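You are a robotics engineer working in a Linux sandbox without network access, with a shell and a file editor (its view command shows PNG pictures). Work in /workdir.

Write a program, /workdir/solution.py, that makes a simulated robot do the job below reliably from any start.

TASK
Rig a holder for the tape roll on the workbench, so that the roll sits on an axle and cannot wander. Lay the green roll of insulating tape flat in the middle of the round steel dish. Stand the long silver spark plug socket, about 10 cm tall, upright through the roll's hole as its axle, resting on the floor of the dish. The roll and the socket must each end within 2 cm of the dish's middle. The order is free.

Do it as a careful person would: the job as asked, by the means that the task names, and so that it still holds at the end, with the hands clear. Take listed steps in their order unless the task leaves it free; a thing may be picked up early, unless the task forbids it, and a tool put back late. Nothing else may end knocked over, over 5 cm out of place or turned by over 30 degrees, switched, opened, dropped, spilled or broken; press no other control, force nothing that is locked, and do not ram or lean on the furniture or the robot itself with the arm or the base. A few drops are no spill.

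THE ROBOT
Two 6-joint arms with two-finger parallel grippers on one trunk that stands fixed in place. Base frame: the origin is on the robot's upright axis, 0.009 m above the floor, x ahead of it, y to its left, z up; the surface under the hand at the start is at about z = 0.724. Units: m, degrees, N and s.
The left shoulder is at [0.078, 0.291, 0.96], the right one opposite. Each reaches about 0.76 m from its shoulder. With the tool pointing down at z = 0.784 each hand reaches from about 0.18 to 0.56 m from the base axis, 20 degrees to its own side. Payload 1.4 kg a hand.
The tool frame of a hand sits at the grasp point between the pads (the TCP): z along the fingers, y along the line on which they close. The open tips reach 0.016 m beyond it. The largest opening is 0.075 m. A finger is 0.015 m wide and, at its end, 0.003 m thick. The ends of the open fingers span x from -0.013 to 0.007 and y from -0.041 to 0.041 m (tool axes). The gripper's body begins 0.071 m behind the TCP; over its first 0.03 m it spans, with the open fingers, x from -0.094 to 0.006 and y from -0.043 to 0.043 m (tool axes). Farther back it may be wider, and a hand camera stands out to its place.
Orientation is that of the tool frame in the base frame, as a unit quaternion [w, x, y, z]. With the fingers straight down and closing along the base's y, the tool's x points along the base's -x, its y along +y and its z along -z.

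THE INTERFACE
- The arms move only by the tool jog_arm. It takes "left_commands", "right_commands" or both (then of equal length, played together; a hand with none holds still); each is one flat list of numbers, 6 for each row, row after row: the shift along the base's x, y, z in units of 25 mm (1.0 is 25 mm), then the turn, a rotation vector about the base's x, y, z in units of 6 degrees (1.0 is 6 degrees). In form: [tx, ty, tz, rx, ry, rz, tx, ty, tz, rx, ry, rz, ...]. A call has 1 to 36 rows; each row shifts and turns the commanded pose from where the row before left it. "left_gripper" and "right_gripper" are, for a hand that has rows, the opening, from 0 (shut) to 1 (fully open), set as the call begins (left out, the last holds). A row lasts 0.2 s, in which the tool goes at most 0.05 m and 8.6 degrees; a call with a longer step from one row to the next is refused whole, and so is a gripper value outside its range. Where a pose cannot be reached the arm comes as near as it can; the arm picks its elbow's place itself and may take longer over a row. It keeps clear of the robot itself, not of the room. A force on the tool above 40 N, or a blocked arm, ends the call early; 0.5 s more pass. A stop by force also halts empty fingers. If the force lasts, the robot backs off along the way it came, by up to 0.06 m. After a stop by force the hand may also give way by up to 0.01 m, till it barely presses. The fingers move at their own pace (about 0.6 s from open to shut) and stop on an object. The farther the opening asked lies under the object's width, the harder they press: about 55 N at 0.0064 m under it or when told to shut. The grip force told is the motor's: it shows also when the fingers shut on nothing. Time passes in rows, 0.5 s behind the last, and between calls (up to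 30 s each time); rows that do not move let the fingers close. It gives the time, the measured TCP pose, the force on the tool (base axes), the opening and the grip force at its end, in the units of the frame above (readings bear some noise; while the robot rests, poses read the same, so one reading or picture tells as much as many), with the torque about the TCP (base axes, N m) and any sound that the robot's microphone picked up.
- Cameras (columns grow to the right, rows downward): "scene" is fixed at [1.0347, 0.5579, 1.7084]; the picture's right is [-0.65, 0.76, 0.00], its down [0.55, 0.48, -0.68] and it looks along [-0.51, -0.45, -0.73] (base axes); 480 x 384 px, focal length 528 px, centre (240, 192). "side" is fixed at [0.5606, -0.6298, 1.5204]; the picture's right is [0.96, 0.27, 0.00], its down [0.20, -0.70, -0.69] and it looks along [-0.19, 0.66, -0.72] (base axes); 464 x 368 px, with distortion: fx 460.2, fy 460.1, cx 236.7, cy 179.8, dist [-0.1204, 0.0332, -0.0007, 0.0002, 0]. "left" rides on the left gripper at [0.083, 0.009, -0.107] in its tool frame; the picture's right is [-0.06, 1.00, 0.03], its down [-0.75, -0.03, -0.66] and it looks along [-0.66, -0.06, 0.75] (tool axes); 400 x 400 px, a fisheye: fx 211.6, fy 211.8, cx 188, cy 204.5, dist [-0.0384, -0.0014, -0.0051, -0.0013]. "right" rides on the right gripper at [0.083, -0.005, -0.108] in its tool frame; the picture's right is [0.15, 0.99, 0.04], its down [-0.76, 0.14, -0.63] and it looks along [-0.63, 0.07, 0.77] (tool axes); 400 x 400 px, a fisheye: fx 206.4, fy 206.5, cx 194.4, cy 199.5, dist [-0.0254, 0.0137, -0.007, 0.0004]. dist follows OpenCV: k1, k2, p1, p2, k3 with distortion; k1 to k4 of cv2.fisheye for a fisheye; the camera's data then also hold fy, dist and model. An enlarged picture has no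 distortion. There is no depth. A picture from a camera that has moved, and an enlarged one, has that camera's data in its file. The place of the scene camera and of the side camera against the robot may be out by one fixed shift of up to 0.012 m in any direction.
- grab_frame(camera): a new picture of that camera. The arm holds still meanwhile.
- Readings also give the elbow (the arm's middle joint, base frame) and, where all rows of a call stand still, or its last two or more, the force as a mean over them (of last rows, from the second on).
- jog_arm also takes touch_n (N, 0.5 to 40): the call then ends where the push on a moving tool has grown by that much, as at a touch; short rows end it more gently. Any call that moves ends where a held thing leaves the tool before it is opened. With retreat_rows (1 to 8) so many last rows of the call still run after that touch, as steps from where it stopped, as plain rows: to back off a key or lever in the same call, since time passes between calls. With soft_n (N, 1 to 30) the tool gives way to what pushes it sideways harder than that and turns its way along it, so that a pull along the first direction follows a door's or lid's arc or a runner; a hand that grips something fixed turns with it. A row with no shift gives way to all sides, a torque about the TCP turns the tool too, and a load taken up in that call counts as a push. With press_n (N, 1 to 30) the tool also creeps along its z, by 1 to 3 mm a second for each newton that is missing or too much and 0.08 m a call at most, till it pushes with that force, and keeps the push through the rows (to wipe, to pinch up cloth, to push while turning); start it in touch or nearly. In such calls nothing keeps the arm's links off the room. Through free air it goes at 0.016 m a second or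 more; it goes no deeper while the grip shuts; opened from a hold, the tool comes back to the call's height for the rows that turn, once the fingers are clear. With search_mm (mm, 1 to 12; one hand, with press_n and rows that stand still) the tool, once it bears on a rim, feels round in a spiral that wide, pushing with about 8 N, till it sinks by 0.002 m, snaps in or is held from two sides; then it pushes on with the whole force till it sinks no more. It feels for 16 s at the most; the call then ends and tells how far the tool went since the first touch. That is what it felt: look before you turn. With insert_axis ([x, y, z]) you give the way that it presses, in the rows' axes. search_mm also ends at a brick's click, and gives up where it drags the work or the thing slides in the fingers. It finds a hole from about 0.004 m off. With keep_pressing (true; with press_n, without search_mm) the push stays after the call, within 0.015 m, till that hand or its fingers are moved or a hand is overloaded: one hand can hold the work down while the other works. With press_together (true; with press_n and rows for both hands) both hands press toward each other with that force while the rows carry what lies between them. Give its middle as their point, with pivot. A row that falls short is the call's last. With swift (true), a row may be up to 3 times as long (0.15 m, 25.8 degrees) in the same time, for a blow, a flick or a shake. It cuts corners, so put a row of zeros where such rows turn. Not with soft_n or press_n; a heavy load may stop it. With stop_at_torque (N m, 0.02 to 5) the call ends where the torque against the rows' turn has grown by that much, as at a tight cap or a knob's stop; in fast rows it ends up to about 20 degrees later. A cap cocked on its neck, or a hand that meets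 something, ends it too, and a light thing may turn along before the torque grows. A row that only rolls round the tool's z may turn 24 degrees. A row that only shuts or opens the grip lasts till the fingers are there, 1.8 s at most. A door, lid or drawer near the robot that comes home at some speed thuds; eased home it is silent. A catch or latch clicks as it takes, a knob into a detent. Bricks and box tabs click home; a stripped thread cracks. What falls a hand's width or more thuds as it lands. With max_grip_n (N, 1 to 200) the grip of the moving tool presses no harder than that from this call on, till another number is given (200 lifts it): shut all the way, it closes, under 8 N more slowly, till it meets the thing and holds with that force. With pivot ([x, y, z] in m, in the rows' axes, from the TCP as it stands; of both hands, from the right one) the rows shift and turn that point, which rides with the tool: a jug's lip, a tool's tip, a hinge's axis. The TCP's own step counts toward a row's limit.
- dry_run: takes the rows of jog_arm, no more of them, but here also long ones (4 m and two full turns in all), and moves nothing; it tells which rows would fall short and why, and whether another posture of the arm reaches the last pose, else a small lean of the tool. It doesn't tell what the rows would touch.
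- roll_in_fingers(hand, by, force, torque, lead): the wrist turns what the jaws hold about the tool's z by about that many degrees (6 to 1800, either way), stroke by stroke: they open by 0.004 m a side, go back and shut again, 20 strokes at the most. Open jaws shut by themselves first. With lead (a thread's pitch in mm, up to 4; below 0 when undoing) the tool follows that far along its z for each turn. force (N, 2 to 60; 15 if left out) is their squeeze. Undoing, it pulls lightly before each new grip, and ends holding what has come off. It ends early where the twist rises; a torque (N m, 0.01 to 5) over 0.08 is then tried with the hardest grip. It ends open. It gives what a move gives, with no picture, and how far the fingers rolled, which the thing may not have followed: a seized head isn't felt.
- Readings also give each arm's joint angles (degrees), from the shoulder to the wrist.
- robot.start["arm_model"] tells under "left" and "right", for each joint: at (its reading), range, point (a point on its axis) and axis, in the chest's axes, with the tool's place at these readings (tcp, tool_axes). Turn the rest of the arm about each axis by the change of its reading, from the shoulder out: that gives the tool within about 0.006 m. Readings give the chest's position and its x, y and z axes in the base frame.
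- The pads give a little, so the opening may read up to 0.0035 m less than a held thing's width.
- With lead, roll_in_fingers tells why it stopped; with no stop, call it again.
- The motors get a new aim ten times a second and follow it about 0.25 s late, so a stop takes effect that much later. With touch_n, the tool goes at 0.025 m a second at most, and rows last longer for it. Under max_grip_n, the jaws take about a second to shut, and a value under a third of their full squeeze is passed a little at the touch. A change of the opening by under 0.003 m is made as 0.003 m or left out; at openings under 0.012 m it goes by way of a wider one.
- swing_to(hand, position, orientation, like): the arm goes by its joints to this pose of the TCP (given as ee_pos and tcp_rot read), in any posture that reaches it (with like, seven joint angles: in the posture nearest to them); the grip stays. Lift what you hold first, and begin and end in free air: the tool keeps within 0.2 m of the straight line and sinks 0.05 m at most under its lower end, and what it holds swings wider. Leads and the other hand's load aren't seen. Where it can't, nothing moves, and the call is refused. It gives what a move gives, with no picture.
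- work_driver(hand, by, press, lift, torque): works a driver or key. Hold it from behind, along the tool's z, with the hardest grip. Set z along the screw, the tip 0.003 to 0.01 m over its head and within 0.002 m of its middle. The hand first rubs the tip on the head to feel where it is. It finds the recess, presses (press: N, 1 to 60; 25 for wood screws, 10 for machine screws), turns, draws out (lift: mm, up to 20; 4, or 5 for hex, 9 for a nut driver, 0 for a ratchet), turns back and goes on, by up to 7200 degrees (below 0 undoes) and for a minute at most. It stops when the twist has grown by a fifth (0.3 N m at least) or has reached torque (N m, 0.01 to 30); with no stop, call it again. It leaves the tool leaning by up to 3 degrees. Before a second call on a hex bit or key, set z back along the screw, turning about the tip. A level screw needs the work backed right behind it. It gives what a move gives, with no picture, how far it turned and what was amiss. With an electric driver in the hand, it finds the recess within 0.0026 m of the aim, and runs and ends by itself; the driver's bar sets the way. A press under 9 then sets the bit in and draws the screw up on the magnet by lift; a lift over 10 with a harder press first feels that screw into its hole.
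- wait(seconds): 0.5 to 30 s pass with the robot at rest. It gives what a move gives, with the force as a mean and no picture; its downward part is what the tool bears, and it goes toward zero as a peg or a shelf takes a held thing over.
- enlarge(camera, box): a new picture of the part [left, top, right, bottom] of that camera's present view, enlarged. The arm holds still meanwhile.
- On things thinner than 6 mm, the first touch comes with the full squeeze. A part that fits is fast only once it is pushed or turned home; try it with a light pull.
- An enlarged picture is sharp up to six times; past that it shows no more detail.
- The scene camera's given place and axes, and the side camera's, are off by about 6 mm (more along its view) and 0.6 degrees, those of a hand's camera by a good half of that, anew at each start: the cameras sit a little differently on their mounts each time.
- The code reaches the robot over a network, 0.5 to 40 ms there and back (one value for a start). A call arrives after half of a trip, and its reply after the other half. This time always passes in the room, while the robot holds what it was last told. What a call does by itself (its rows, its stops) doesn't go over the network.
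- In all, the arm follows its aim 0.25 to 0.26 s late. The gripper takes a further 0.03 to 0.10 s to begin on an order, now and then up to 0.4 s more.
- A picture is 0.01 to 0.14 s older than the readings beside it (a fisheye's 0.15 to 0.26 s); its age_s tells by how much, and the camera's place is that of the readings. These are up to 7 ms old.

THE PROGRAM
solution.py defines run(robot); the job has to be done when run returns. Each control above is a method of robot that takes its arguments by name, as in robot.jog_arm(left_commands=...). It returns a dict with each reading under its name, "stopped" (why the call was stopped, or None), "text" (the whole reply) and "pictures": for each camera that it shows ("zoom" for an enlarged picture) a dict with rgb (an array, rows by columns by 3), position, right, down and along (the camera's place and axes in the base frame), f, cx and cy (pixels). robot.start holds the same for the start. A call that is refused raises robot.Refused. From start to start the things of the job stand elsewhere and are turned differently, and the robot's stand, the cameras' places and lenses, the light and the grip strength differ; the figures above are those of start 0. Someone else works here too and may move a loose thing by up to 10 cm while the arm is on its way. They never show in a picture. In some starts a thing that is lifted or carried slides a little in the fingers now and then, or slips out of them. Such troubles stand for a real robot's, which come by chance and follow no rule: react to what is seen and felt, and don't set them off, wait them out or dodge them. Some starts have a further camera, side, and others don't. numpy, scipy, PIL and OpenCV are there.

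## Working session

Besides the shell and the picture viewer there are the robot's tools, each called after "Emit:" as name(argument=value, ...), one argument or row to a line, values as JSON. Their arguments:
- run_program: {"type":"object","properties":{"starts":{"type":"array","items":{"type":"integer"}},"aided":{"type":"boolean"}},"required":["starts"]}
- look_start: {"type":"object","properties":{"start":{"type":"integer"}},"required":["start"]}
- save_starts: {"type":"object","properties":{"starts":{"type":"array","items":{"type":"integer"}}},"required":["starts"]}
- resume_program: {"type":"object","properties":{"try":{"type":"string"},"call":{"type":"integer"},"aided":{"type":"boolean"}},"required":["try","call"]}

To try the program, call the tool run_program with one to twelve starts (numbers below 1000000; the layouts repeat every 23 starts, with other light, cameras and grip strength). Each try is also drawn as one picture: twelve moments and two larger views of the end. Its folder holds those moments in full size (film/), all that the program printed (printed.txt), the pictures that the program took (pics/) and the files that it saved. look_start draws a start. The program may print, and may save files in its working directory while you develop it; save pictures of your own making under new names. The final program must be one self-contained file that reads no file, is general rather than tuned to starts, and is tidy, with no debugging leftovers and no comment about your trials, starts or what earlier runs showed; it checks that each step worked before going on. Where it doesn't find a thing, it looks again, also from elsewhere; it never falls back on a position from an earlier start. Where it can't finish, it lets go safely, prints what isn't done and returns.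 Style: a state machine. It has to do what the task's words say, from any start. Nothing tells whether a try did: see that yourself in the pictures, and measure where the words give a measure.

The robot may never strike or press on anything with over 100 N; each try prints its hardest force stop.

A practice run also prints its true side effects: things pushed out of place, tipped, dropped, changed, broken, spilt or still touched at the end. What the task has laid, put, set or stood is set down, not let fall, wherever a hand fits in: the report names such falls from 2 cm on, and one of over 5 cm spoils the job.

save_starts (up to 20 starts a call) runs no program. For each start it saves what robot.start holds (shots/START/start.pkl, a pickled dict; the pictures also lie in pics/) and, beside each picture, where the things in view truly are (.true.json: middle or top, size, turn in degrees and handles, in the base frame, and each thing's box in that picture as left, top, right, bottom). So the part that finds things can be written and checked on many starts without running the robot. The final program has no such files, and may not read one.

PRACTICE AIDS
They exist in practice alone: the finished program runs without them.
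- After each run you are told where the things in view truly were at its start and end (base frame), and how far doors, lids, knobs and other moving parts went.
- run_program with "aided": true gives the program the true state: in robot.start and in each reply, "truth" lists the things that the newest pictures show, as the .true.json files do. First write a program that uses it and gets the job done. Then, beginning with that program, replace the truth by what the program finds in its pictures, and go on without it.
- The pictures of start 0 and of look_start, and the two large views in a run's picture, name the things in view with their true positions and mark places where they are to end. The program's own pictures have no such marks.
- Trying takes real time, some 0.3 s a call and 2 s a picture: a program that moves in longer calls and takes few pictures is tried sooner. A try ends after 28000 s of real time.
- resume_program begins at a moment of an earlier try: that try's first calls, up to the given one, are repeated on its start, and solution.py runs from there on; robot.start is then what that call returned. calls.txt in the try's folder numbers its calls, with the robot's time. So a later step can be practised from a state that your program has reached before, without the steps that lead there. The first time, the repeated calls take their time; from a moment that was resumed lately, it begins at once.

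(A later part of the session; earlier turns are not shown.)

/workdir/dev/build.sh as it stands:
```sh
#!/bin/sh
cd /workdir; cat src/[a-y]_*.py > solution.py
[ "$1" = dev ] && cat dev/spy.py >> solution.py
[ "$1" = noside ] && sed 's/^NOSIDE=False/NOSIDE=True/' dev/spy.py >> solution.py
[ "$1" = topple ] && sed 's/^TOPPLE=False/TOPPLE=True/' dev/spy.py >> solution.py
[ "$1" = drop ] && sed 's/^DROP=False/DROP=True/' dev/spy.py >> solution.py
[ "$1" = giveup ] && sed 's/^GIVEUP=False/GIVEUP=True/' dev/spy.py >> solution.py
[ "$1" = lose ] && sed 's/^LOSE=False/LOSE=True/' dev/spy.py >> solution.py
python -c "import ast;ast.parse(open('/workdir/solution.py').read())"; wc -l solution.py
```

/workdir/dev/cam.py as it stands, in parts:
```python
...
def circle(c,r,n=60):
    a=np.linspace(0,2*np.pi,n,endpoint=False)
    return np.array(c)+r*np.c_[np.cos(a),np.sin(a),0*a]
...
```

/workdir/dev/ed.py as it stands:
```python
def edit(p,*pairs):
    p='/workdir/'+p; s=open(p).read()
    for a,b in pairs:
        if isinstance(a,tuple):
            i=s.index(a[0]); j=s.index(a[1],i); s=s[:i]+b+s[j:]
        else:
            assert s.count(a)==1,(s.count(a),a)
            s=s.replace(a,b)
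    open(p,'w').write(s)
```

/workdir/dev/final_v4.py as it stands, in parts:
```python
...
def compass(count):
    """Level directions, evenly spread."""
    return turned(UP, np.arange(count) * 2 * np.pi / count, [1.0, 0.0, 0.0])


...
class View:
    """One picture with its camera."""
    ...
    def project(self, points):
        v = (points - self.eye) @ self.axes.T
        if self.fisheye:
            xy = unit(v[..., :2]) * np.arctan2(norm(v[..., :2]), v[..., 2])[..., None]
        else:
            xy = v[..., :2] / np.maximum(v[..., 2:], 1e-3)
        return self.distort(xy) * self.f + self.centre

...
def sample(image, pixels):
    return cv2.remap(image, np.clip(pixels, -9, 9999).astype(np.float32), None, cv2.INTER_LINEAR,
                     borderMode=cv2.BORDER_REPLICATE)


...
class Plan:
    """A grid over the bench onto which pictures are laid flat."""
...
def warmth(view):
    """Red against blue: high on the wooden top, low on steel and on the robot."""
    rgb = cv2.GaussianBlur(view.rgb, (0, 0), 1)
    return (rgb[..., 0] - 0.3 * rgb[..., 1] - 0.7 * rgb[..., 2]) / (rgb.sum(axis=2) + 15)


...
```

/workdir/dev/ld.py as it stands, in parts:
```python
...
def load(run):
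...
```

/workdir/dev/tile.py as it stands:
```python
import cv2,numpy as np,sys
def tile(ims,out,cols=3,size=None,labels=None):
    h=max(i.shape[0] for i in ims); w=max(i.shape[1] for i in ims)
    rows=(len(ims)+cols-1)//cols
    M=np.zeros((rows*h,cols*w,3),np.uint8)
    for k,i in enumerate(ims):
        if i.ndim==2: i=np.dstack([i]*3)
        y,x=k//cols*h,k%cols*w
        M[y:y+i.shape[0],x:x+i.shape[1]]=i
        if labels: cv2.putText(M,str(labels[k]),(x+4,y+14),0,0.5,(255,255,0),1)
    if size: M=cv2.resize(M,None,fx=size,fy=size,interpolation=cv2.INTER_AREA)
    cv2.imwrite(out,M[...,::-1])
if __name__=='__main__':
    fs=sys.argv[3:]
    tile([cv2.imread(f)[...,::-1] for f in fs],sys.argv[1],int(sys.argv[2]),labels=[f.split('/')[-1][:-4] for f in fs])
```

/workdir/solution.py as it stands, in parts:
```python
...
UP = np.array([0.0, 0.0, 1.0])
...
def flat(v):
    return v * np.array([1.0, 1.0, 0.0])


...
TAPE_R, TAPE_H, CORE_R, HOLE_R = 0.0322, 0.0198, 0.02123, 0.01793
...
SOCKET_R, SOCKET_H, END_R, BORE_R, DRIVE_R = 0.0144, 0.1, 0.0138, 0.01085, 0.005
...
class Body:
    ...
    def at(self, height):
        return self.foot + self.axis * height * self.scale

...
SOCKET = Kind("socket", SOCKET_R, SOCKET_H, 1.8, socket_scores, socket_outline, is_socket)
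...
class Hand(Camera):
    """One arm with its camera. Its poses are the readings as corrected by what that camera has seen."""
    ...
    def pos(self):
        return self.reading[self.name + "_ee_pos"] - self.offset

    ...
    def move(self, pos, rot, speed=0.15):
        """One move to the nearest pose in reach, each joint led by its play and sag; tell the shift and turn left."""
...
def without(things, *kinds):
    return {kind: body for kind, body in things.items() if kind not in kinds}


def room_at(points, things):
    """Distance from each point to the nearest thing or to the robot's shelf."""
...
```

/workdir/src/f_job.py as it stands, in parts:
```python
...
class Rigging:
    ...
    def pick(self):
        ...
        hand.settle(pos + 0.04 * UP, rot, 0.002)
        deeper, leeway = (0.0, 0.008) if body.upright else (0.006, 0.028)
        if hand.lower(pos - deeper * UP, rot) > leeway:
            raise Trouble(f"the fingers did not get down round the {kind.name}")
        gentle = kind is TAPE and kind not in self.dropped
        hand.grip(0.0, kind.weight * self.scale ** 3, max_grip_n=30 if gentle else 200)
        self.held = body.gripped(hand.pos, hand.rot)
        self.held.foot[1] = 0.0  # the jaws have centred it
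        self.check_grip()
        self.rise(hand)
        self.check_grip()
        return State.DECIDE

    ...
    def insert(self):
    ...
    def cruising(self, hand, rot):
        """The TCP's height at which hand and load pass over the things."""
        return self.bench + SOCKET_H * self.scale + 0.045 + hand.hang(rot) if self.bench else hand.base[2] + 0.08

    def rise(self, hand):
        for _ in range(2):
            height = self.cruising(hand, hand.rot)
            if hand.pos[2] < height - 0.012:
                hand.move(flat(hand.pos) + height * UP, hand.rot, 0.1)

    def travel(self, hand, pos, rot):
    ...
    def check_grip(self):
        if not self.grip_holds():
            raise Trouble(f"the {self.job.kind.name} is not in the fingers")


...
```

```bash
cd /workdir && R=runs/055_start192558; sed -n 66,100p $R/calls.txt | tr '\n' ';'; echo; ls $R/film; ls $R/pics | grep png | sed -n 30,52p | tr '\n' ' '; sed -n '/== PICK/,$p' runs/056_start192558/log.txt | grep -B12 -A2 "== INSERT" | cut -c1-140
```

```text
66 55.8 s enlarge;67 57.4 s jog_arm;68 57.4 s enlarge;69 57.6 s enlarge;70 58.5 s jog_arm;71 59.5 s wait;72 59.5 s enlarge;73 60.7 s jog_arm;74 61.4 s jog_arm;75 62.1 s jog_arm;76 62.9 s jog_arm;77 63.6 s jog_arm;78 64.3 s jog_arm;79 65.1 s jog_arm;80 67.4 s jog_arm;81 69.3 s jog_arm;82 71.6 s jog_arm;83 74.5 s jog_arm;84 74.5 s enlarge;85 74.7 s enlarge;86 75.1 s enlarge;87 75.3 s enlarge;88 75.6 s grab_frame;89 75.7 s enlarge;90 75.9 s enlarge;91 76.1 s enlarge;92 76.4 s enlarge;93 76.6 s grab_frame;94 76.7 s enlarge;95 77.0 s enlarge;96 77.2 s enlarge;97 77.4 s enlarge;98 77.7 s grab_frame;99 77.9 s enlarge;100 79.8 s enlarge;
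00_0s.png
01_10s.png
02_36s.png
03_69s.png
04_83s.png
05_118s.png
06_141s.png
07_185s.png
08_210s.png
09_261s.png
10_290s.png
11_321s.png
066_zoom.png 067_zoom.png 068_scene.png 071_left.png 072_zoom.png 073_zoom.png 076_zoom.png 077_zoom.png 080_zoom.png 095_zoom.png 096_zoom.png 097_zoom.png 098_zoom.png 099_scene.png 100_zoom.png 101_zoom.png 102_zoom.png 103_zoom.png 104_side.png 105_zoom.png 106_zoom.png 107_zoom.png 108_zoom.png  70   correct socket offset [ 7.8  5.7 -9.6] skew [-0.9 -4.6  0.7]
 71       mv l [0.467 0.212 0.845] lean 46 [-0.5 -0.4 -0.4] [0.  0.1 0.2] [2.5, 0.3, 1.0] 0.0748
 72       mv l [0.467 0.212 0.838] lean 46 [-1.   0.1 -1. ] [ 0.1  0.4 -0.1] [0.8, 0.2, 2.9] 0.0748
 73       mv l [0.467 0.212 0.83 ] lean 46 [-0.4  0.  -0.1] [ 0.1  0.1 -0. ] [-1.8, 0.7, 3.5] 0.0748
 74       mv l [0.467 0.212 0.823] lean 46 [ 0.7 -0.5 -0.1] [ 0.1  0.  -0.2] [-1.1, 0.6, 3.5] 0.0748
 75       mv l [0.467 0.212 0.816] lean 46 [-2.   0.3 -0.3] [-0.2 -0.  -0.2] [1.0, -0.3, 2.4] 0.0748
 76       mv l [0.467 0.212 0.808] lean 46 [-0.5  0.7 -1.6] [0.2 0.2 0.2] [-4.6, 0.4, 1.7] 0.0748
 77       mv l [0.467 0.212 0.804] lean 46 [ 0.9 -0.8  0.9] [-0.2 -0.2 -0. ] [-1.2, 0.1, 2.8] 0.0748
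 77   lower gap -0.1 i[0.667, 0.313, 0.757]t0 s[0.665, 0.316, 0.754]t0 s[0.475, 0.215, 0.78]t0
 78   grip 0.024
 79       mv l [0.468 0.211 0.884] lean 46 [-0.6  0.2 -3.4] [-0.3  0.5 -0.1] [-1.2, -0.6, -5.2] 0.024
 79 == DECIDE i[0.667, 0.313, 0.757]t0 s[0.665, 0.316, 0.754]t0 s[0.471, 0.214, 0.855]t0
 79 == INSERT i[0.667, 0.313, 0.757]t0 s[0.665, 0.316, 0.754]t0 s[0.471, 0.214, 0.855]t0
 80       mv l [0.638 0.314 0.884] lean 46 [-1.2 -0.1 -0.6] [0.4 0.  0.2] [-7.8, -0.7, -2.1] 0.024
 83     fit dish_o 0.73 [0.77 0.63] at [0.663 0.311 0.734] moved [-2.  2.  1.] [-0.5 -0.3]
```

```bash
cd /workdir && R=runs/055_start192558; python - <<'E'
import sys,cv2; sys.path.insert(0,'dev')
from tile import tile
R='runs/055_start192558/'
fs=['pics/080_zoom.png','film/03_69s.png','pics/098_zoom.png','pics/099_scene.png']
tile([cv2.imread(R+f)[...,::-1] for f in fs],'dev/t.png',2,labels=fs)
E
```

```text
(no output)
```

View /workdir/dev/t.png

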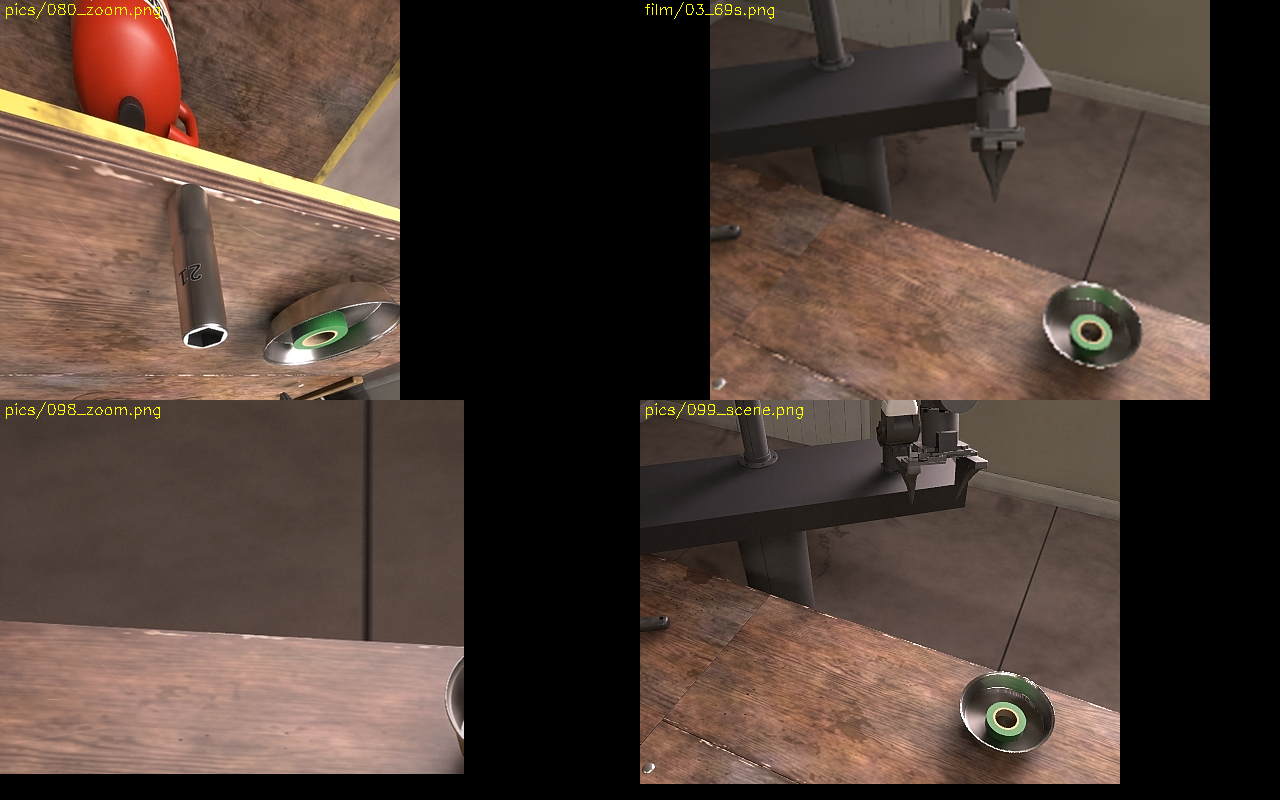

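```bash
cd /workdir && python - <<'E'
import sys,cv2; sys.path.insert(0,'dev')
from tile import tile
fs=['055_start514630','055_start371114','053_start63434']
tile([cv2.imread(f'runs/{f}/film.png')[:600,:,::-1] for f in fs],'dev/t.png',1,size=0.8)
E
grep -l "left the tool" runs/*/printed.txt | tr '\n' ' '
```

```text
runs/012_start11/printed.txt runs/012_start4/printed.txt runs/012_start6/printed.txt runs/012_start7/printed.txt runs/014_start13/printed.txt runs/014_start15/printed.txt runs/015_start16/printed.txt runs/015_start18/printed.txt runs/015_start9/printed.txt runs/018_start9/printed.txt runs/020_start18/printed.txt runs/021_start18/printed.txt runs/021_start4/printed.txt runs/022_start29/printed.txt runs/023_start27/printed.txt runs/023_start29/printed.txt runs/023_start30/printed.txt runs/023_start42/printed.txt runs/029_start37/printed.txt runs/029_start39/printed.txt runs/030_start42/printed.txt runs/031_start42/printed.txt runs/032_start103/printed.txt runs/032_start104/printed.txt runs/033_start114/printed.txt runs/033_start118/printed.txt runs/034_start7/printed.txt runs/035_start7/printed.txt runs/038_start540640/printed.txt runs/038_start702081/printed.txt runs/038_start78393/printed.txt runs/039_start78393/printed.txt runs/040_start78393/printed.txt runs/041_start7/printed.txt runs/042_start540640/printed.txt runs/045_start540640/printed.txt runs/049_start78393/printed.txt runs/050_start53/printed.txt runs/050_start58/printed.txt runs/050_start79/printed.txt runs/051_start58/printed.txt runs/053_start629397/printed.txt runs/053_start63434/printed.txt runs/053_start856135/printed.txt runs/053_start957889/printed.txt runs/054_start856135/printed.txt runs/055_start192558/printed.txt runs/055_start371114/printed.txt runs/055_start514630/printed.txt runs/055_start565305/printed.txt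 
```

View /workdir/dev/t.png

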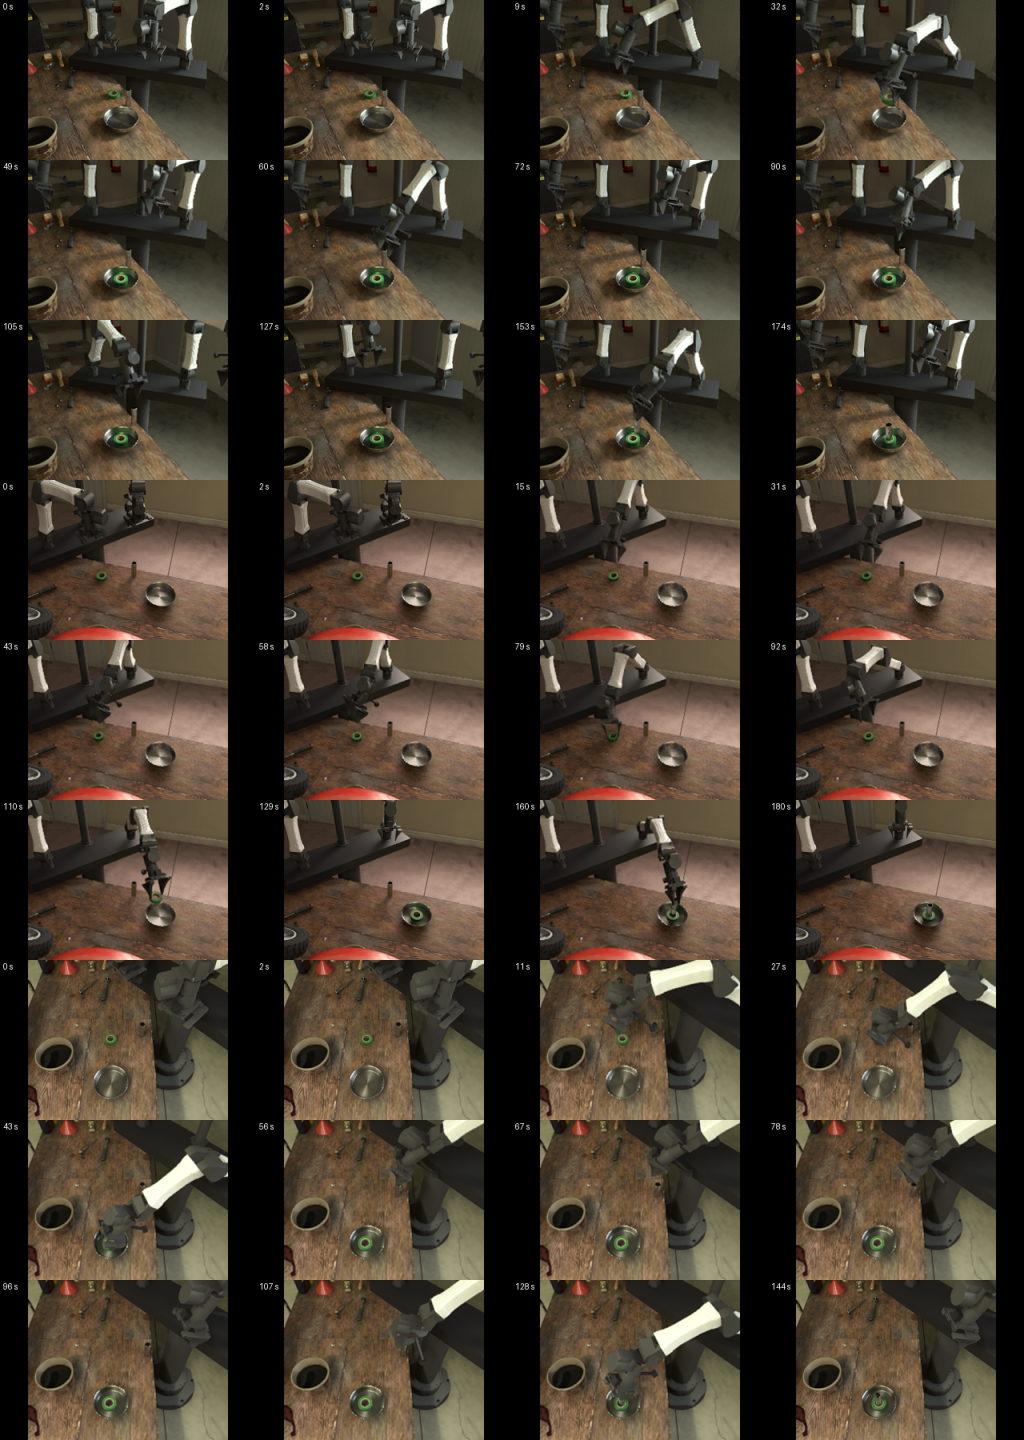

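```bash
cd /workdir && cat > dev/e1.py <<'E'
import json,glob,pickle,numpy as np,sys,cv2
from PIL import Image
sys.path.insert(0,'dev')
import final_v4 as S
from tile import tile
def V(f):
    p=json.load(open(f[:-4]+'.json')); p['rgb']=np.array(Image.open(f).convert('RGB')); return S.View(p)
TR={}
for k in range(23):
    for f in glob.glob(f'shots/{k}/pics/*.true.json'):
        d=json.load(open(f)); d=d if isinstance(d,list) else d.get('things',d)
        for t in d: TR.setdefault(k,{})[t['name']]=t
files={}
for f in glob.glob('shots/*/pics/000_scene.png'): files[int(f.split('/')[1])]=f
for f in glob.glob('runs/0[35]*_start*/pics/000_scene.png'): files.setdefault(int(f.split('/')[1].split('start')[1]),f)
ims=[];labs=[]
for lay in range(23):
    out=[]
    for s in sorted(s for s in files if s%23==lay):
        v=V(files[s]); T=TR[lay]
        t=T['spark plug socket']; foot=np.r_[t['centre'][:2],t['foot_top_z'][0]]
        ring=np.vstack([r*S.compass(24) for r in (0.045,0.06)])
        warm=S.sample(S.warmth(v),v.project(foot+ring)[None])[0]
        way=ring[warm>0.55*np.percentile(warm,75)].mean(axis=0)
        out.append((way[:2]*1000).round().astype(int).tolist())
        if len(out)==1 or lay==2:
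            im=S.Plan(foot[:2],(.1,.1)).lay(v,v.rgb,foot[2])[0]; im=cv2.resize(np.clip(im*1.3,0,255).astype(np.uint8),None,fx=2,fy=2)
            cv2.circle(im,(80,80),11,(0,255,0),1); cv2.line(im,(80,80),(int(80+way[1]*800),int(80+way[0]*800)),(0,255,255),2); ims.append(im); labs.append(f'{lay}')
    print(lay,out)
tile(ims,'dev/t.png',8,labels=labs)
E
python dev/e1.py
```

```text
0 [[0, 0], [2, -1], [0, 0], [3, -4], [3, -3], [0, 0]]
1 [[0, 0], [0, 0], [0, 0], [0, 0], [1, 0], [-4, -1], [0, -1]]
2 [[0, 0], [0, 0], [17, -19], [0, 0], [15, -20], [11, -5], [13, -9]]
3 [[2, 1], [1, -1], [-5, -5], [1, 2], [0, 0], [0, 0], [0, 0], [0, 0]]
4 [[0, 0], [0, 1], [0, 0], [0, 1], [0, 0], [0, 0]]
5 [[1, -2], [0, 0], [-20, -8], [4, -7], [-1, 2], [-20, 2]]
6 [[-6, 1], [0, 0], [1, -1], [0, 3], [33, -25], [-2, 5], [-3, 7], [-1, 2]]
7 [[-2, -2], [-1, -2], [0, 0], [0, 0], [1, -4], [-2, -4], [0, 0], [0, 0]]
8 [[2, -2], [0, 0], [-1, 1], [8, -14], [-6, -7], [1, -1], [0, 0]]
9 [[17, -20], [2, 3], [1, 1], [4, -1], [11, -9], [0, 0], [0, 0]]
10 [[29, 2], [22, 3], [23, -1], [5, 0], [12, 6], [16, 2], [-1, -2], [10, 1], [-3, -2], [15, 6]]
11 [[1, -1], [16, 6], [16, 2], [26, -2], [20, -9], [17, 12], [18, -4], [17, 1]]
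12 [[0, 3], [0, 0], [1, 1], [0, 0], [0, 0], [1, 3]]
13 [[1, -5], [1, -1], [4, -4], [2, -2]]
14 [[0, 0], [2, -4], [0, 0], [0, 0], [0, 0], [0, 0]]
15 [[0, 0], [0, 0], [7, 0], [-2, 1], [0, 0]]
16 [[0, 1], [0, 0], [1, 8], [1, -1], [0, 0], [0, 0]]
17 [[0, 0], [0, -1], [-4, -3], [-3, -21]]
18 [[4, -3], [9, -10], [3, -4], [5, -7], [13, -15]]
19 [[6, -4], [1, 0], [5, -1], [0, 0], [1, 0]]
20 [[0, 0], [0, 0], [0, 0]]
21 [[1, 0], [8, 4], [7, 3]]
22 [[0, 0], [2, 2], [1, -1], [0, 0], [0, 0]]
```

View /workdir/dev/t.png

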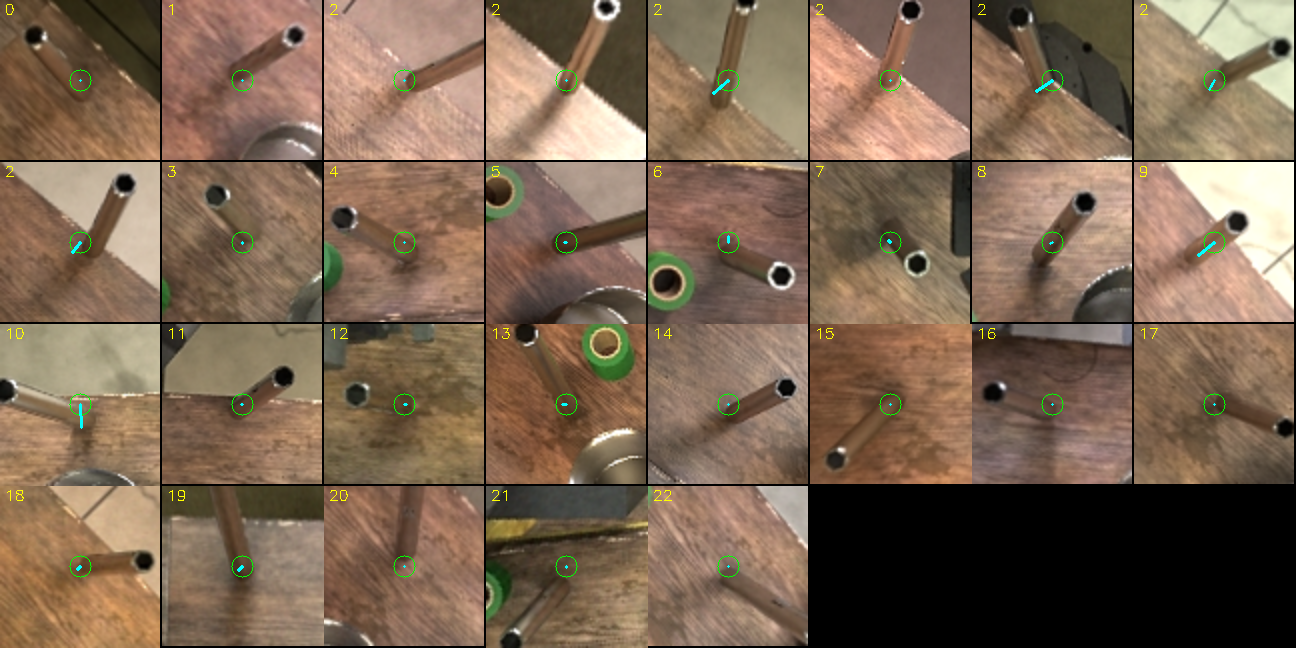

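```bash
cd /workdir && cat dev/exp.sh; cat > dev/exp_edge.py <<'E'

def run(robot):
    np.set_printoptions(precision=3,suppress=True)
    class R:
        start=dict(robot.start,pictures={c:robot.grab_frame(camera=c)['pictures'][c] for c in('left','right')})
        def __getattr__(s,n): return getattr(robot,n)
    def truth():
        return [(t['centre'],t.get('tilt')) for c in('scene',) for t in robot.grab_frame(camera=c)['truth'] if 'plug socket' in t['name']]
    name=min(('left','right'),key=lambda n:robot.start[n+'_ee_pos'][2]); h=Hand(R(),name); h.load=1.5
    print(name,h.pos,h.opening,truth())
    try:
        if AHEAD: h.move(h.pos+[AHEAD,0,0.008],h.rot,0.03); print(h.pos,truth())
        h.move(h.pos+0.08*UP,h.rot,0.1)
    except Trouble as e: print(str(e)[:60])
    print(h.pos,h.opening,truth()); h.reading=robot.wait(seconds=2); print(h.opening,truth())
E
(cat src/[a-e]_*.py; echo "AHEAD=0"; cat dev/exp_edge.py) > solution.py
```

```text
cd /workdir; cat src/[a-y]_*.py dev/exp_grip.py > solution.py; echo "FORCE=$1; DEEPER=${2:-0}" >> solution.py
```

Emit:
resume_program(
  try="055_start192558",
  call=80,
  aided=true,
)

```text
start 192558: the program ran to its end; ended at 72 s after 7 calls; force stops 0; side effects: socket tipped; socket on the floor; socket was dropped, not set down; picture: runs/057_start192558/film.png
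truly, at the start (base frame, m): insulating tape middle [0.378, -0.043, 0.743], turned 126.0 degrees; steel parts dish middle [0.665, 0.316, 0.754], turned 61.0 degrees; spark plug socket middle [0.475, 0.215, 0.78], turned -84.0 degrees; socket middle [0.459, -0.28, 0.747], turned -123.0 degrees; ratchet middle [0.306, -0.31, 0.75], turned -97.0 degrees; extension bar middle [0.392, -0.378, 0.743], turned -117.0 degrees
truly, at the end (base frame, m): insulating tape middle [0.675, 0.311, 0.757], turned 164.0 degrees; steel parts dish middle [0.665, 0.316, 0.754], turned 61.0 degrees; spark plug socket middle [0.202, 0.237, 0.007], turned 23.0 degrees; spare jack stand release lever middle [0.318, -0.701, 0.904], turned to -0.0 degrees (shut 0.0, open 48.0); new spark plug middle [0.28, -0.544, 0.746], turned 10.0 degrees; spark plug carton middle [0.278, -0.536, 0.743], turned -80.0 degrees; wire brush middle [0.172, -0.539, 0.753], turned -124.0 degrees; funnel middle [0.434, -0.526, 0.796], turned -95.0 degrees; new air filter middle [0.228, -0.608, 0.743], turned -134.0 degrees; ratchet middle [0.306, -0.31, 0.75], turned -97.0 degrees; lid middle [0.502, -0.638, 0.943], turned -136.0 degrees; extension bar middle [0.392, -0.378, 0.743], turned -117.0 degrees; spare jack stand middle [0.337, -0.737, 0.853], turned -120.0 degrees; motor oil bottle middle [0.502, -0.638, 0.842], turned -136.0 degrees; socket middle [0.459, -0.28, 0.747], turned -123.0 degrees
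truly, parts that move: spare jack stand post slides from 0 (shut) to 128 (open) mm: -0 at the start, -0 to -0 on the way, -0 at the end; spare jack stand release lever turns from 0 (shut) to 48 (open) degrees: -0 at the start, -0 to -0 on the way, -0 at the end
left [0.475 0.218 0.792] 0.024 [([0.475, 0.215, 0.78], 0)]
stopped in row 4 (left hand): the held thing left the tool; 
[0.48  0.217 0.876] 0.0 [([0.124, 0.218, 0.055], 124)]
0.0 [([0.202, 0.237, 0.007], 90)]
```

```bash
cd /workdir && (cat src/[a-e]_*.py; echo "AHEAD=0.03"; cat dev/exp_edge.py) > solution.py
```

```text
(no output)
```

Emit:
resume_program(
  try="055_start192558",
  call=80,
  aided=true,
)

```text
start 192558: the program ran to its end; ended at 74 s after 9 calls; force stops 0; side effects: socket tipped; socket was dropped, not set down; spark plug socket was let fall 7 cm into its place; picture: runs/058_start192558/film.png
truly, at the start (base frame, m): insulating tape middle [0.378, -0.043, 0.743], turned 126.0 degrees; steel parts dish middle [0.665, 0.316, 0.754], turned 61.0 degrees; spark plug socket middle [0.475, 0.215, 0.78], turned -84.0 degrees; socket middle [0.459, -0.28, 0.747], turned -123.0 degrees; ratchet middle [0.306, -0.31, 0.75], turned -97.0 degrees; extension bar middle [0.392, -0.378, 0.743], turned -117.0 degrees
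truly, at the end (base frame, m): insulating tape middle [0.675, 0.311, 0.757], turned 164.0 degrees; steel parts dish middle [0.665, 0.316, 0.754], turned 61.0 degrees; spark plug socket middle [0.565, 0.181, 0.746], turned -138.0 degrees; spare jack stand release lever middle [0.318, -0.701, 0.904], turned to -0.0 degrees (shut 0.0, open 48.0); new spark plug middle [0.28, -0.544, 0.746], turned 10.0 degrees; spark plug carton middle [0.278, -0.536, 0.743], turned -80.0 degrees; wire brush middle [0.172, -0.539, 0.753], turned -124.0 degrees; funnel middle [0.434, -0.526, 0.796], turned -95.0 degrees; new air filter middle [0.228, -0.608, 0.743], turned -134.0 degrees; ratchet middle [0.306, -0.31, 0.75], turned -97.0 degrees; lid middle [0.502, -0.638, 0.943], turned -136.0 degrees; extension bar middle [0.392, -0.378, 0.743], turned -117.0 degrees; spare jack stand middle [0.337, -0.737, 0.853], turned -120.0 degrees; motor oil bottle middle [0.502, -0.638, 0.842], turned -136.0 degrees; socket middle [0.459, -0.28, 0.747], turned -123.0 degrees
truly, parts that move: spare jack stand release lever turns from 0 (shut) to 48 (open) degrees: -0 at the start, -0 to -0 on the way, -0 at the end
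left [0.475 0.218 0.792] 0.024 [([0.475, 0.215, 0.78], 0)]
[0.499 0.218 0.793] [([0.498, 0.215, 0.781], 2)]
stopped in row 4 (left hand): the held thing left the tool; 
[0.508 0.217 0.883] 0.0 [([0.565, 0.181, 0.746], 90)]
0.0 [([0.565, 0.181, 0.746], 90)]
```

```bash
cd /workdir && sed -i 's/if AHEAD: h.move(h.pos+\[AHEAD,0,0.008\],h.rot,0.03); print(h.pos,truth())/p,r=h.pos+0.012*UP,h.rot; h.move(p,r); h.move(p+[AHEAD,0,0],r,0.05); print(h.pos,truth())/; s/h.pos+0.08\*UP/h.pos+0.068*UP/' dev/exp_edge.py && (cat src/[a-e]_*.py; echo "AHEAD=0.035"; cat dev/exp_edge.py) > solution.py; for s in 540640 78393; do awk '{d=$2-p; p=$2; if(NR>60&&NR<110&&$4=="jog_arm"&&d>1.8&&q<0.95&&k=="jog_arm") print FILENAME,$0,d; q=d;k=$4}' runs/038_start$s/calls.txt; done
```

```text
runs/038_start540640/calls.txt 75 60.1 s jog_arm 2.2
runs/038_start540640/calls.txt 100 82.0 s jog_arm 2.3
runs/038_start78393/calls.txt 81 71.2 s jog_arm 2.3
```

Emit:
resume_program(
  try="038_start78393",
  call=81,
  aided=true,
)

```text
start 78393: the program ran to its end; ended at 78 s after 10 calls; force stops 0; side effects: socket is still touched; picture: runs/059_start78393/film.png
truly, at the start (base frame, m): insulating tape middle [0.391, -0.116, 0.788], turned 135.0 degrees; steel parts dish middle [0.686, 0.07, 0.8], turned 177.0 degrees; spark plug socket middle [0.475, 0.048, 0.828], turned -102.0 degrees; socket middle [0.397, -0.469, 0.793], turned -176.0 degrees; ratchet middle [0.314, -0.452, 0.794], turned -92.0 degrees
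truly, at the end (base frame, m): insulating tape middle [0.692, 0.073, 0.802], turned 177.0 degrees; steel parts dish middle [0.686, 0.07, 0.8], turned 177.0 degrees; spark plug socket middle [0.508, 0.045, 0.902], turned -91.0 degrees; ratchet middle [0.314, -0.452, 0.794], turned -92.0 degrees; socket middle [0.397, -0.469, 0.793], turned -176.0 degrees; extension bar middle [0.222, -0.599, 0.788], turned 176.0 degrees; new spark plug middle [0.151, -0.677, 0.791], turned -84.0 degrees; spark plug carton middle [0.159, -0.676, 0.787], turned -174.0 degrees; funnel middle [0.253, -0.784, 0.84], turned -97.0 degrees; lid middle [0.372, -0.857, 1.0], turned -147.0 degrees; wire brush middle [0.048, -0.69, 0.798], turned -135.0 degrees; motor oil bottle middle [0.372, -0.857, 0.893], turned -147.0 degrees; new air filter middle [0.093, -0.773, 0.788], turned -145.0 degrees; spare jack stand release lever middle [0.168, -0.887, 0.958], turned to -0.0 degrees (shut 0.0, open 48.0)
truly, parts that move: spare jack stand release lever turns from 0 (shut) to 48 (open) degrees: -0 at the start, -0 to -0 on the way, -0 at the end
left [0.467 0.044 0.871] 0.0256 [([0.476, 0.047, 0.828], 0)]
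[0.501 0.043 0.882] [([0.508, 0.044, 0.839], 1)]
[0.502 0.044 0.949] 0.0256 [([0.508, 0.045, 0.902], 0)]
0.0256 [([0.508, 0.045, 0.902], 0)]
```

```bash
cd /workdir && cat runs/038_start540640/printed.txt | head -4
```

```text
PICK: the tape roll is not where it was
PICK: stopped in row 5 (left hand): the held thing left the tool; the commanded pose is now the measured one
PICK: the hand's camera does not find the socket
PICK: the socket is not in the fingers
```

Emit:
resume_program(
  try="038_start540640",
  call=100,
  aided=true,
)

```text
start 540640: the program ran to its end; ended at 88 s after 10 calls; force stops 0; side effects: socket is still touched; picture: runs/060_start540640/film.png
truly, at the start (base frame, m): insulating tape middle [0.378, -0.043, 0.743], turned 126.0 degrees; steel parts dish middle [0.665, 0.316, 0.754], turned 61.0 degrees; spark plug socket middle [0.475, 0.215, 0.78], turned -84.0 degrees; ratchet middle [0.306, -0.31, 0.75], turned -97.0 degrees; extension bar middle [0.392, -0.378, 0.743], turned -117.0 degrees; new spark plug middle [0.28, -0.544, 0.746], turned 10.0 degrees; funnel middle [0.434, -0.526, 0.796], turned -95.0 degrees; spark plug carton middle [0.278, -0.536, 0.743], turned -80.0 degrees; socket middle [0.459, -0.28, 0.747], turned -123.0 degrees; wire brush middle [0.172, -0.539, 0.753], turned -124.0 degrees; new air filter middle [0.228, -0.608, 0.743], turned -134.0 degrees; spare jack stand release lever middle [0.318, -0.701, 0.904], turned to -0.0 degrees (shut 0.0, open 48.0); lid middle [0.502, -0.638, 0.943], turned -136.0 degrees; motor oil bottle middle [0.502, -0.638, 0.842], turned -136.0 degrees; spare jack stand post middle [0.336, -0.736, 0.929], slid to -0.0 (shut 0.0, open 0.128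); spare jack stand middle [0.337, -0.737, 0.853], turned -120.0 degrees
truly, at the end (base frame, m): insulating tape middle [0.668, 0.313, 0.757], turned -174.0 degrees; steel parts dish middle [0.665, 0.316, 0.754], turned 61.0 degrees; spark plug socket middle [0.506, 0.217, 0.84], turned -72.0 degrees; spare jack stand release lever middle [0.318, -0.701, 0.904], turned to -0.0 degrees (shut 0.0, open 48.0); new spark plug middle [0.28, -0.544, 0.746], turned 10.0 degrees; spark plug carton middle [0.278, -0.536, 0.743], turned -80.0 degrees; spare jack stand post middle [0.336, -0.736, 0.929], slid to -0.0 (shut 0.0, open 0.128); wire brush middle [0.172, -0.539, 0.753], turned -124.0 degrees; funnel middle [0.434, -0.526, 0.796], turned -95.0 degrees; new air filter middle [0.228, -0.608, 0.743], turned -134.0 degrees; ratchet middle [0.306, -0.31, 0.75], turned -97.0 degrees; lid middle [0.502, -0.638, 0.943], turned -136.0 degrees; spare jack stand middle [0.337, -0.737, 0.853], turned -120.0 degrees; extension bar middle [0.392, -0.378, 0.743], turned -117.0 degrees; motor oil bottle middle [0.502, -0.638, 0.842], turned -136.0 degrees; socket middle [0.459, -0.28, 0.747], turned -123.0 degrees
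truly, parts that move: spare jack stand release lever turns from 0 (shut) to 48 (open) degrees: -0 at the start, -0 to -0 on the way, -0 at the end; spare jack stand post slides from 0 (shut) to 128 (open) mm: -0 at the start, -0 to -0 on the way, -0 at the end
left [0.476 0.218 0.793] 0.0262 [([0.475, 0.215, 0.78], 0)]
[0.52  0.218 0.817] [([0.513, 0.214, 0.782], 17)]
[0.515 0.22  0.876] 0.0237 [([0.506, 0.217, 0.84], 19)]
0.0237 [([0.506, 0.217, 0.84], 19)]
```

```bash
cd /workdir && sed -i '/p,r=h.pos+0.012/d; s/h.pos+0.068\*UP/h.pos+[AHEAD,0,0.08]/' dev/exp_edge.py && (cat src/[a-e]_*.py; echo "AHEAD=0.04"; cat dev/exp_edge.py) > solution.py; tail -6 solution.py
```

```text
    name=min(('left','right'),key=lambda n:robot.start[n+'_ee_pos'][2]); h=Hand(R(),name); h.load=1.5
    print(name,h.pos,h.opening,truth())
    try:
        h.move(h.pos+[AHEAD,0,0.08],h.rot,0.1)
    except Trouble as e: print(str(e)[:60])
    print(h.pos,h.opening,truth()); h.reading=robot.wait(seconds=2); print(h.opening,truth())
```

Emit:
resume_program(
  try="055_start192558",
  call=80,
  aided=true,
)

```text
start 192558: the program ran to its end; ended at 72 s after 7 calls; force stops 0; side effects: socket is still touched; picture: runs/061_start192558/film.png
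truly, at the start (base frame, m): insulating tape middle [0.378, -0.043, 0.743], turned 126.0 degrees; steel parts dish middle [0.665, 0.316, 0.754], turned 61.0 degrees; spark plug socket middle [0.475, 0.215, 0.78], turned -84.0 degrees; socket middle [0.459, -0.28, 0.747], turned -123.0 degrees; ratchet middle [0.306, -0.31, 0.75], turned -97.0 degrees; extension bar middle [0.392, -0.378, 0.743], turned -117.0 degrees
truly, at the end (base frame, m): insulating tape middle [0.675, 0.311, 0.757], turned 164.0 degrees; steel parts dish middle [0.665, 0.316, 0.754], turned 61.0 degrees; spark plug socket middle [0.507, 0.215, 0.851], turned -73.0 degrees; spare jack stand release lever middle [0.318, -0.701, 0.904], turned to -0.0 degrees (shut 0.0, open 48.0); new spark plug middle [0.28, -0.544, 0.746], turned 10.0 degrees; spark plug carton middle [0.278, -0.536, 0.743], turned -80.0 degrees; wire brush middle [0.172, -0.539, 0.753], turned -124.0 degrees; funnel middle [0.434, -0.526, 0.796], turned -95.0 degrees; new air filter middle [0.228, -0.608, 0.743], turned -134.0 degrees; ratchet middle [0.306, -0.31, 0.75], turned -97.0 degrees; lid middle [0.502, -0.638, 0.943], turned -136.0 degrees; extension bar middle [0.392, -0.378, 0.743], turned -117.0 degrees; spare jack stand middle [0.337, -0.737, 0.853], turned -120.0 degrees; motor oil bottle middle [0.502, -0.638, 0.842], turned -136.0 degrees; socket middle [0.459, -0.28, 0.747], turned -123.0 degrees
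truly, parts that move: spare jack stand release lever turns from 0 (shut) to 48 (open) degrees: -0 at the start, -0 to -0 on the way, -0 at the end
left [0.475 0.218 0.792] 0.024 [([0.475, 0.215, 0.78], 0)]
[0.508 0.219 0.864] 0.024 [([0.507, 0.215, 0.851], 2)]
0.024 [([0.507, 0.215, 0.851], 2)]
```

Emit:
resume_program(
  try="038_start540640",
  call=100,
  aided=true,
)

```text
start 540640: the program ran to its end; ended at 86 s after 7 calls; force stops 0; side effects: socket is still touched; picture: runs/062_start540640/film.png
truly, at the start (base frame, m): insulating tape middle [0.378, -0.043, 0.743], turned 126.0 degrees; steel parts dish middle [0.665, 0.316, 0.754], turned 61.0 degrees; spark plug socket middle [0.475, 0.215, 0.78], turned -84.0 degrees; ratchet middle [0.306, -0.31, 0.75], turned -97.0 degrees; extension bar middle [0.392, -0.378, 0.743], turned -117.0 degrees; new spark plug middle [0.28, -0.544, 0.746], turned 10.0 degrees; funnel middle [0.434, -0.526, 0.796], turned -95.0 degrees; spark plug carton middle [0.278, -0.536, 0.743], turned -80.0 degrees; socket middle [0.459, -0.28, 0.747], turned -123.0 degrees; wire brush middle [0.172, -0.539, 0.753], turned -124.0 degrees; new air filter middle [0.228, -0.608, 0.743], turned -134.0 degrees; spare jack stand release lever middle [0.318, -0.701, 0.904], turned to -0.0 degrees (shut 0.0, open 48.0); lid middle [0.502, -0.638, 0.943], turned -136.0 degrees; motor oil bottle middle [0.502, -0.638, 0.842], turned -136.0 degrees; spare jack stand post middle [0.336, -0.736, 0.929], slid to -0.0 (shut 0.0, open 0.128); spare jack stand middle [0.337, -0.737, 0.853], turned -120.0 degrees
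truly, at the end (base frame, m): insulating tape middle [0.668, 0.313, 0.757], turned -174.0 degrees; steel parts dish middle [0.665, 0.316, 0.754], turned 61.0 degrees; spark plug socket middle [0.509, 0.217, 0.852], turned -84.0 degrees; spare jack stand release lever middle [0.318, -0.701, 0.904], turned to -0.0 degrees (shut 0.0, open 48.0); new spark plug middle [0.28, -0.544, 0.746], turned 10.0 degrees; spark plug carton middle [0.278, -0.536, 0.743], turned -80.0 degrees; spare jack stand post middle [0.336, -0.736, 0.929], slid to -0.0 (shut 0.0, open 0.128); wire brush middle [0.172, -0.539, 0.753], turned -124.0 degrees; funnel middle [0.434, -0.526, 0.796], turned -95.0 degrees; new air filter middle [0.228, -0.608, 0.743], turned -134.0 degrees; ratchet middle [0.306, -0.31, 0.75], turned -97.0 degrees; lid middle [0.502, -0.638, 0.943], turned -136.0 degrees; spare jack stand middle [0.337, -0.737, 0.853], turned -120.0 degrees; extension bar middle [0.392, -0.378, 0.743], turned -117.0 degrees; motor oil bottle middle [0.502, -0.638, 0.842], turned -136.0 degrees; socket middle [0.459, -0.28, 0.747], turned -123.0 degrees
truly, parts that move: spare jack stand release lever turns from 0 (shut) to 48 (open) degrees: -0 at the start, -0 to -0 on the way, -0 at the end; spare jack stand post slides from 0 (shut) to 128 (open) mm: -0 at the start, -0 to -0 on the way, -0 at the end
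left [0.476 0.218 0.793] 0.0262 [([0.475, 0.215, 0.78], 0)]
[0.511 0.221 0.866] 0.0262 [([0.509, 0.217, 0.852], 2)]
0.026 [([0.509, 0.217, 0.852], 2)]
```

```bash
cd /workdir && cat src/[a-y]_*.py | cmp - dev/final_v4.py && python - <<'E'
import sys; sys.path.insert(0,'dev')
from ed import edit
edit('src/f_job.py',("""        self.check_grip()
        self.rise(hand)
        self.check_grip()
""","""        self.check_grip()
        self.rise(hand, self.way_in(body) if kind is SOCKET and body.upright else 0.0)
        self.check_grip()
"""),("""    def rise(self, hand):
        for _ in range(2):
            height = self.cruising(hand, hand.rot)
            if hand.pos[2] < height - 0.012:
                hand.move(flat(hand.pos) + height * UP, hand.rot, 0.1)
""",'''    def way_in(self, socket):
        """How far the socket, which may stand at the very edge, has room to be lifted in over the bench."""
        return np.clip(room_at(socket.at(TAPE_H), without(self.things, SOCKET)) - 2 * SOCKET_R, 0, 0.04)

    def rise(self, hand, ahead=0.0):
        place = flat(hand.pos) + [ahead, 0, 0]
        for _ in range(2):
            height = self.cruising(hand, hand.rot)
            if hand.pos[2] < height - 0.012:
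                hand.move(place + height * UP, hand.rot, 0.1)
'''))
E
sh dev/build.sh && cp solution.py dev/final_v5.py && diff dev/final_v4.py solution.py; python -c "
import numpy as np,glob
used={int(d.split('start')[1]) for d in glob.glob('runs/*_start*')}
rng=np.random.default_rng(79)
s=[int(rng.integers(200,43000))*23+k for k in range(23)]
print(s,[x for x in s if x in used])"
```

```text
1476 solution.py
1124c1124
<         self.rise(hand)
---
>         self.rise(hand, self.way_in(body) if kind is SOCKET and body.upright else 0.0)
1399c1399,1404
<     def rise(self, hand):
---
>     def way_in(self, socket):
>         """How far the socket, which may stand at the very edge, has room to be lifted in over the bench."""
>         return np.clip(room_at(socket.at(TAPE_H), without(self.things, SOCKET)) - 2 * SOCKET_R, 0, 0.04)
> 
>     def rise(self, hand, ahead=0.0):
>         place = flat(hand.pos) + [ahead, 0, 0]
1403c1408
<                 hand.move(flat(hand.pos) + height * UP, hand.rot, 0.1)
---
>                 hand.move(place + height * UP, hand.rot, 0.1)
[110032, 909835, 878970, 75098, 975986, 913266, 319844, 39774, 608841, 90698, 856691, 128351, 152318, 474848, 697167, 373742, 729737, 106300, 602641, 616235, 718264, 508390, 790969] []
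```

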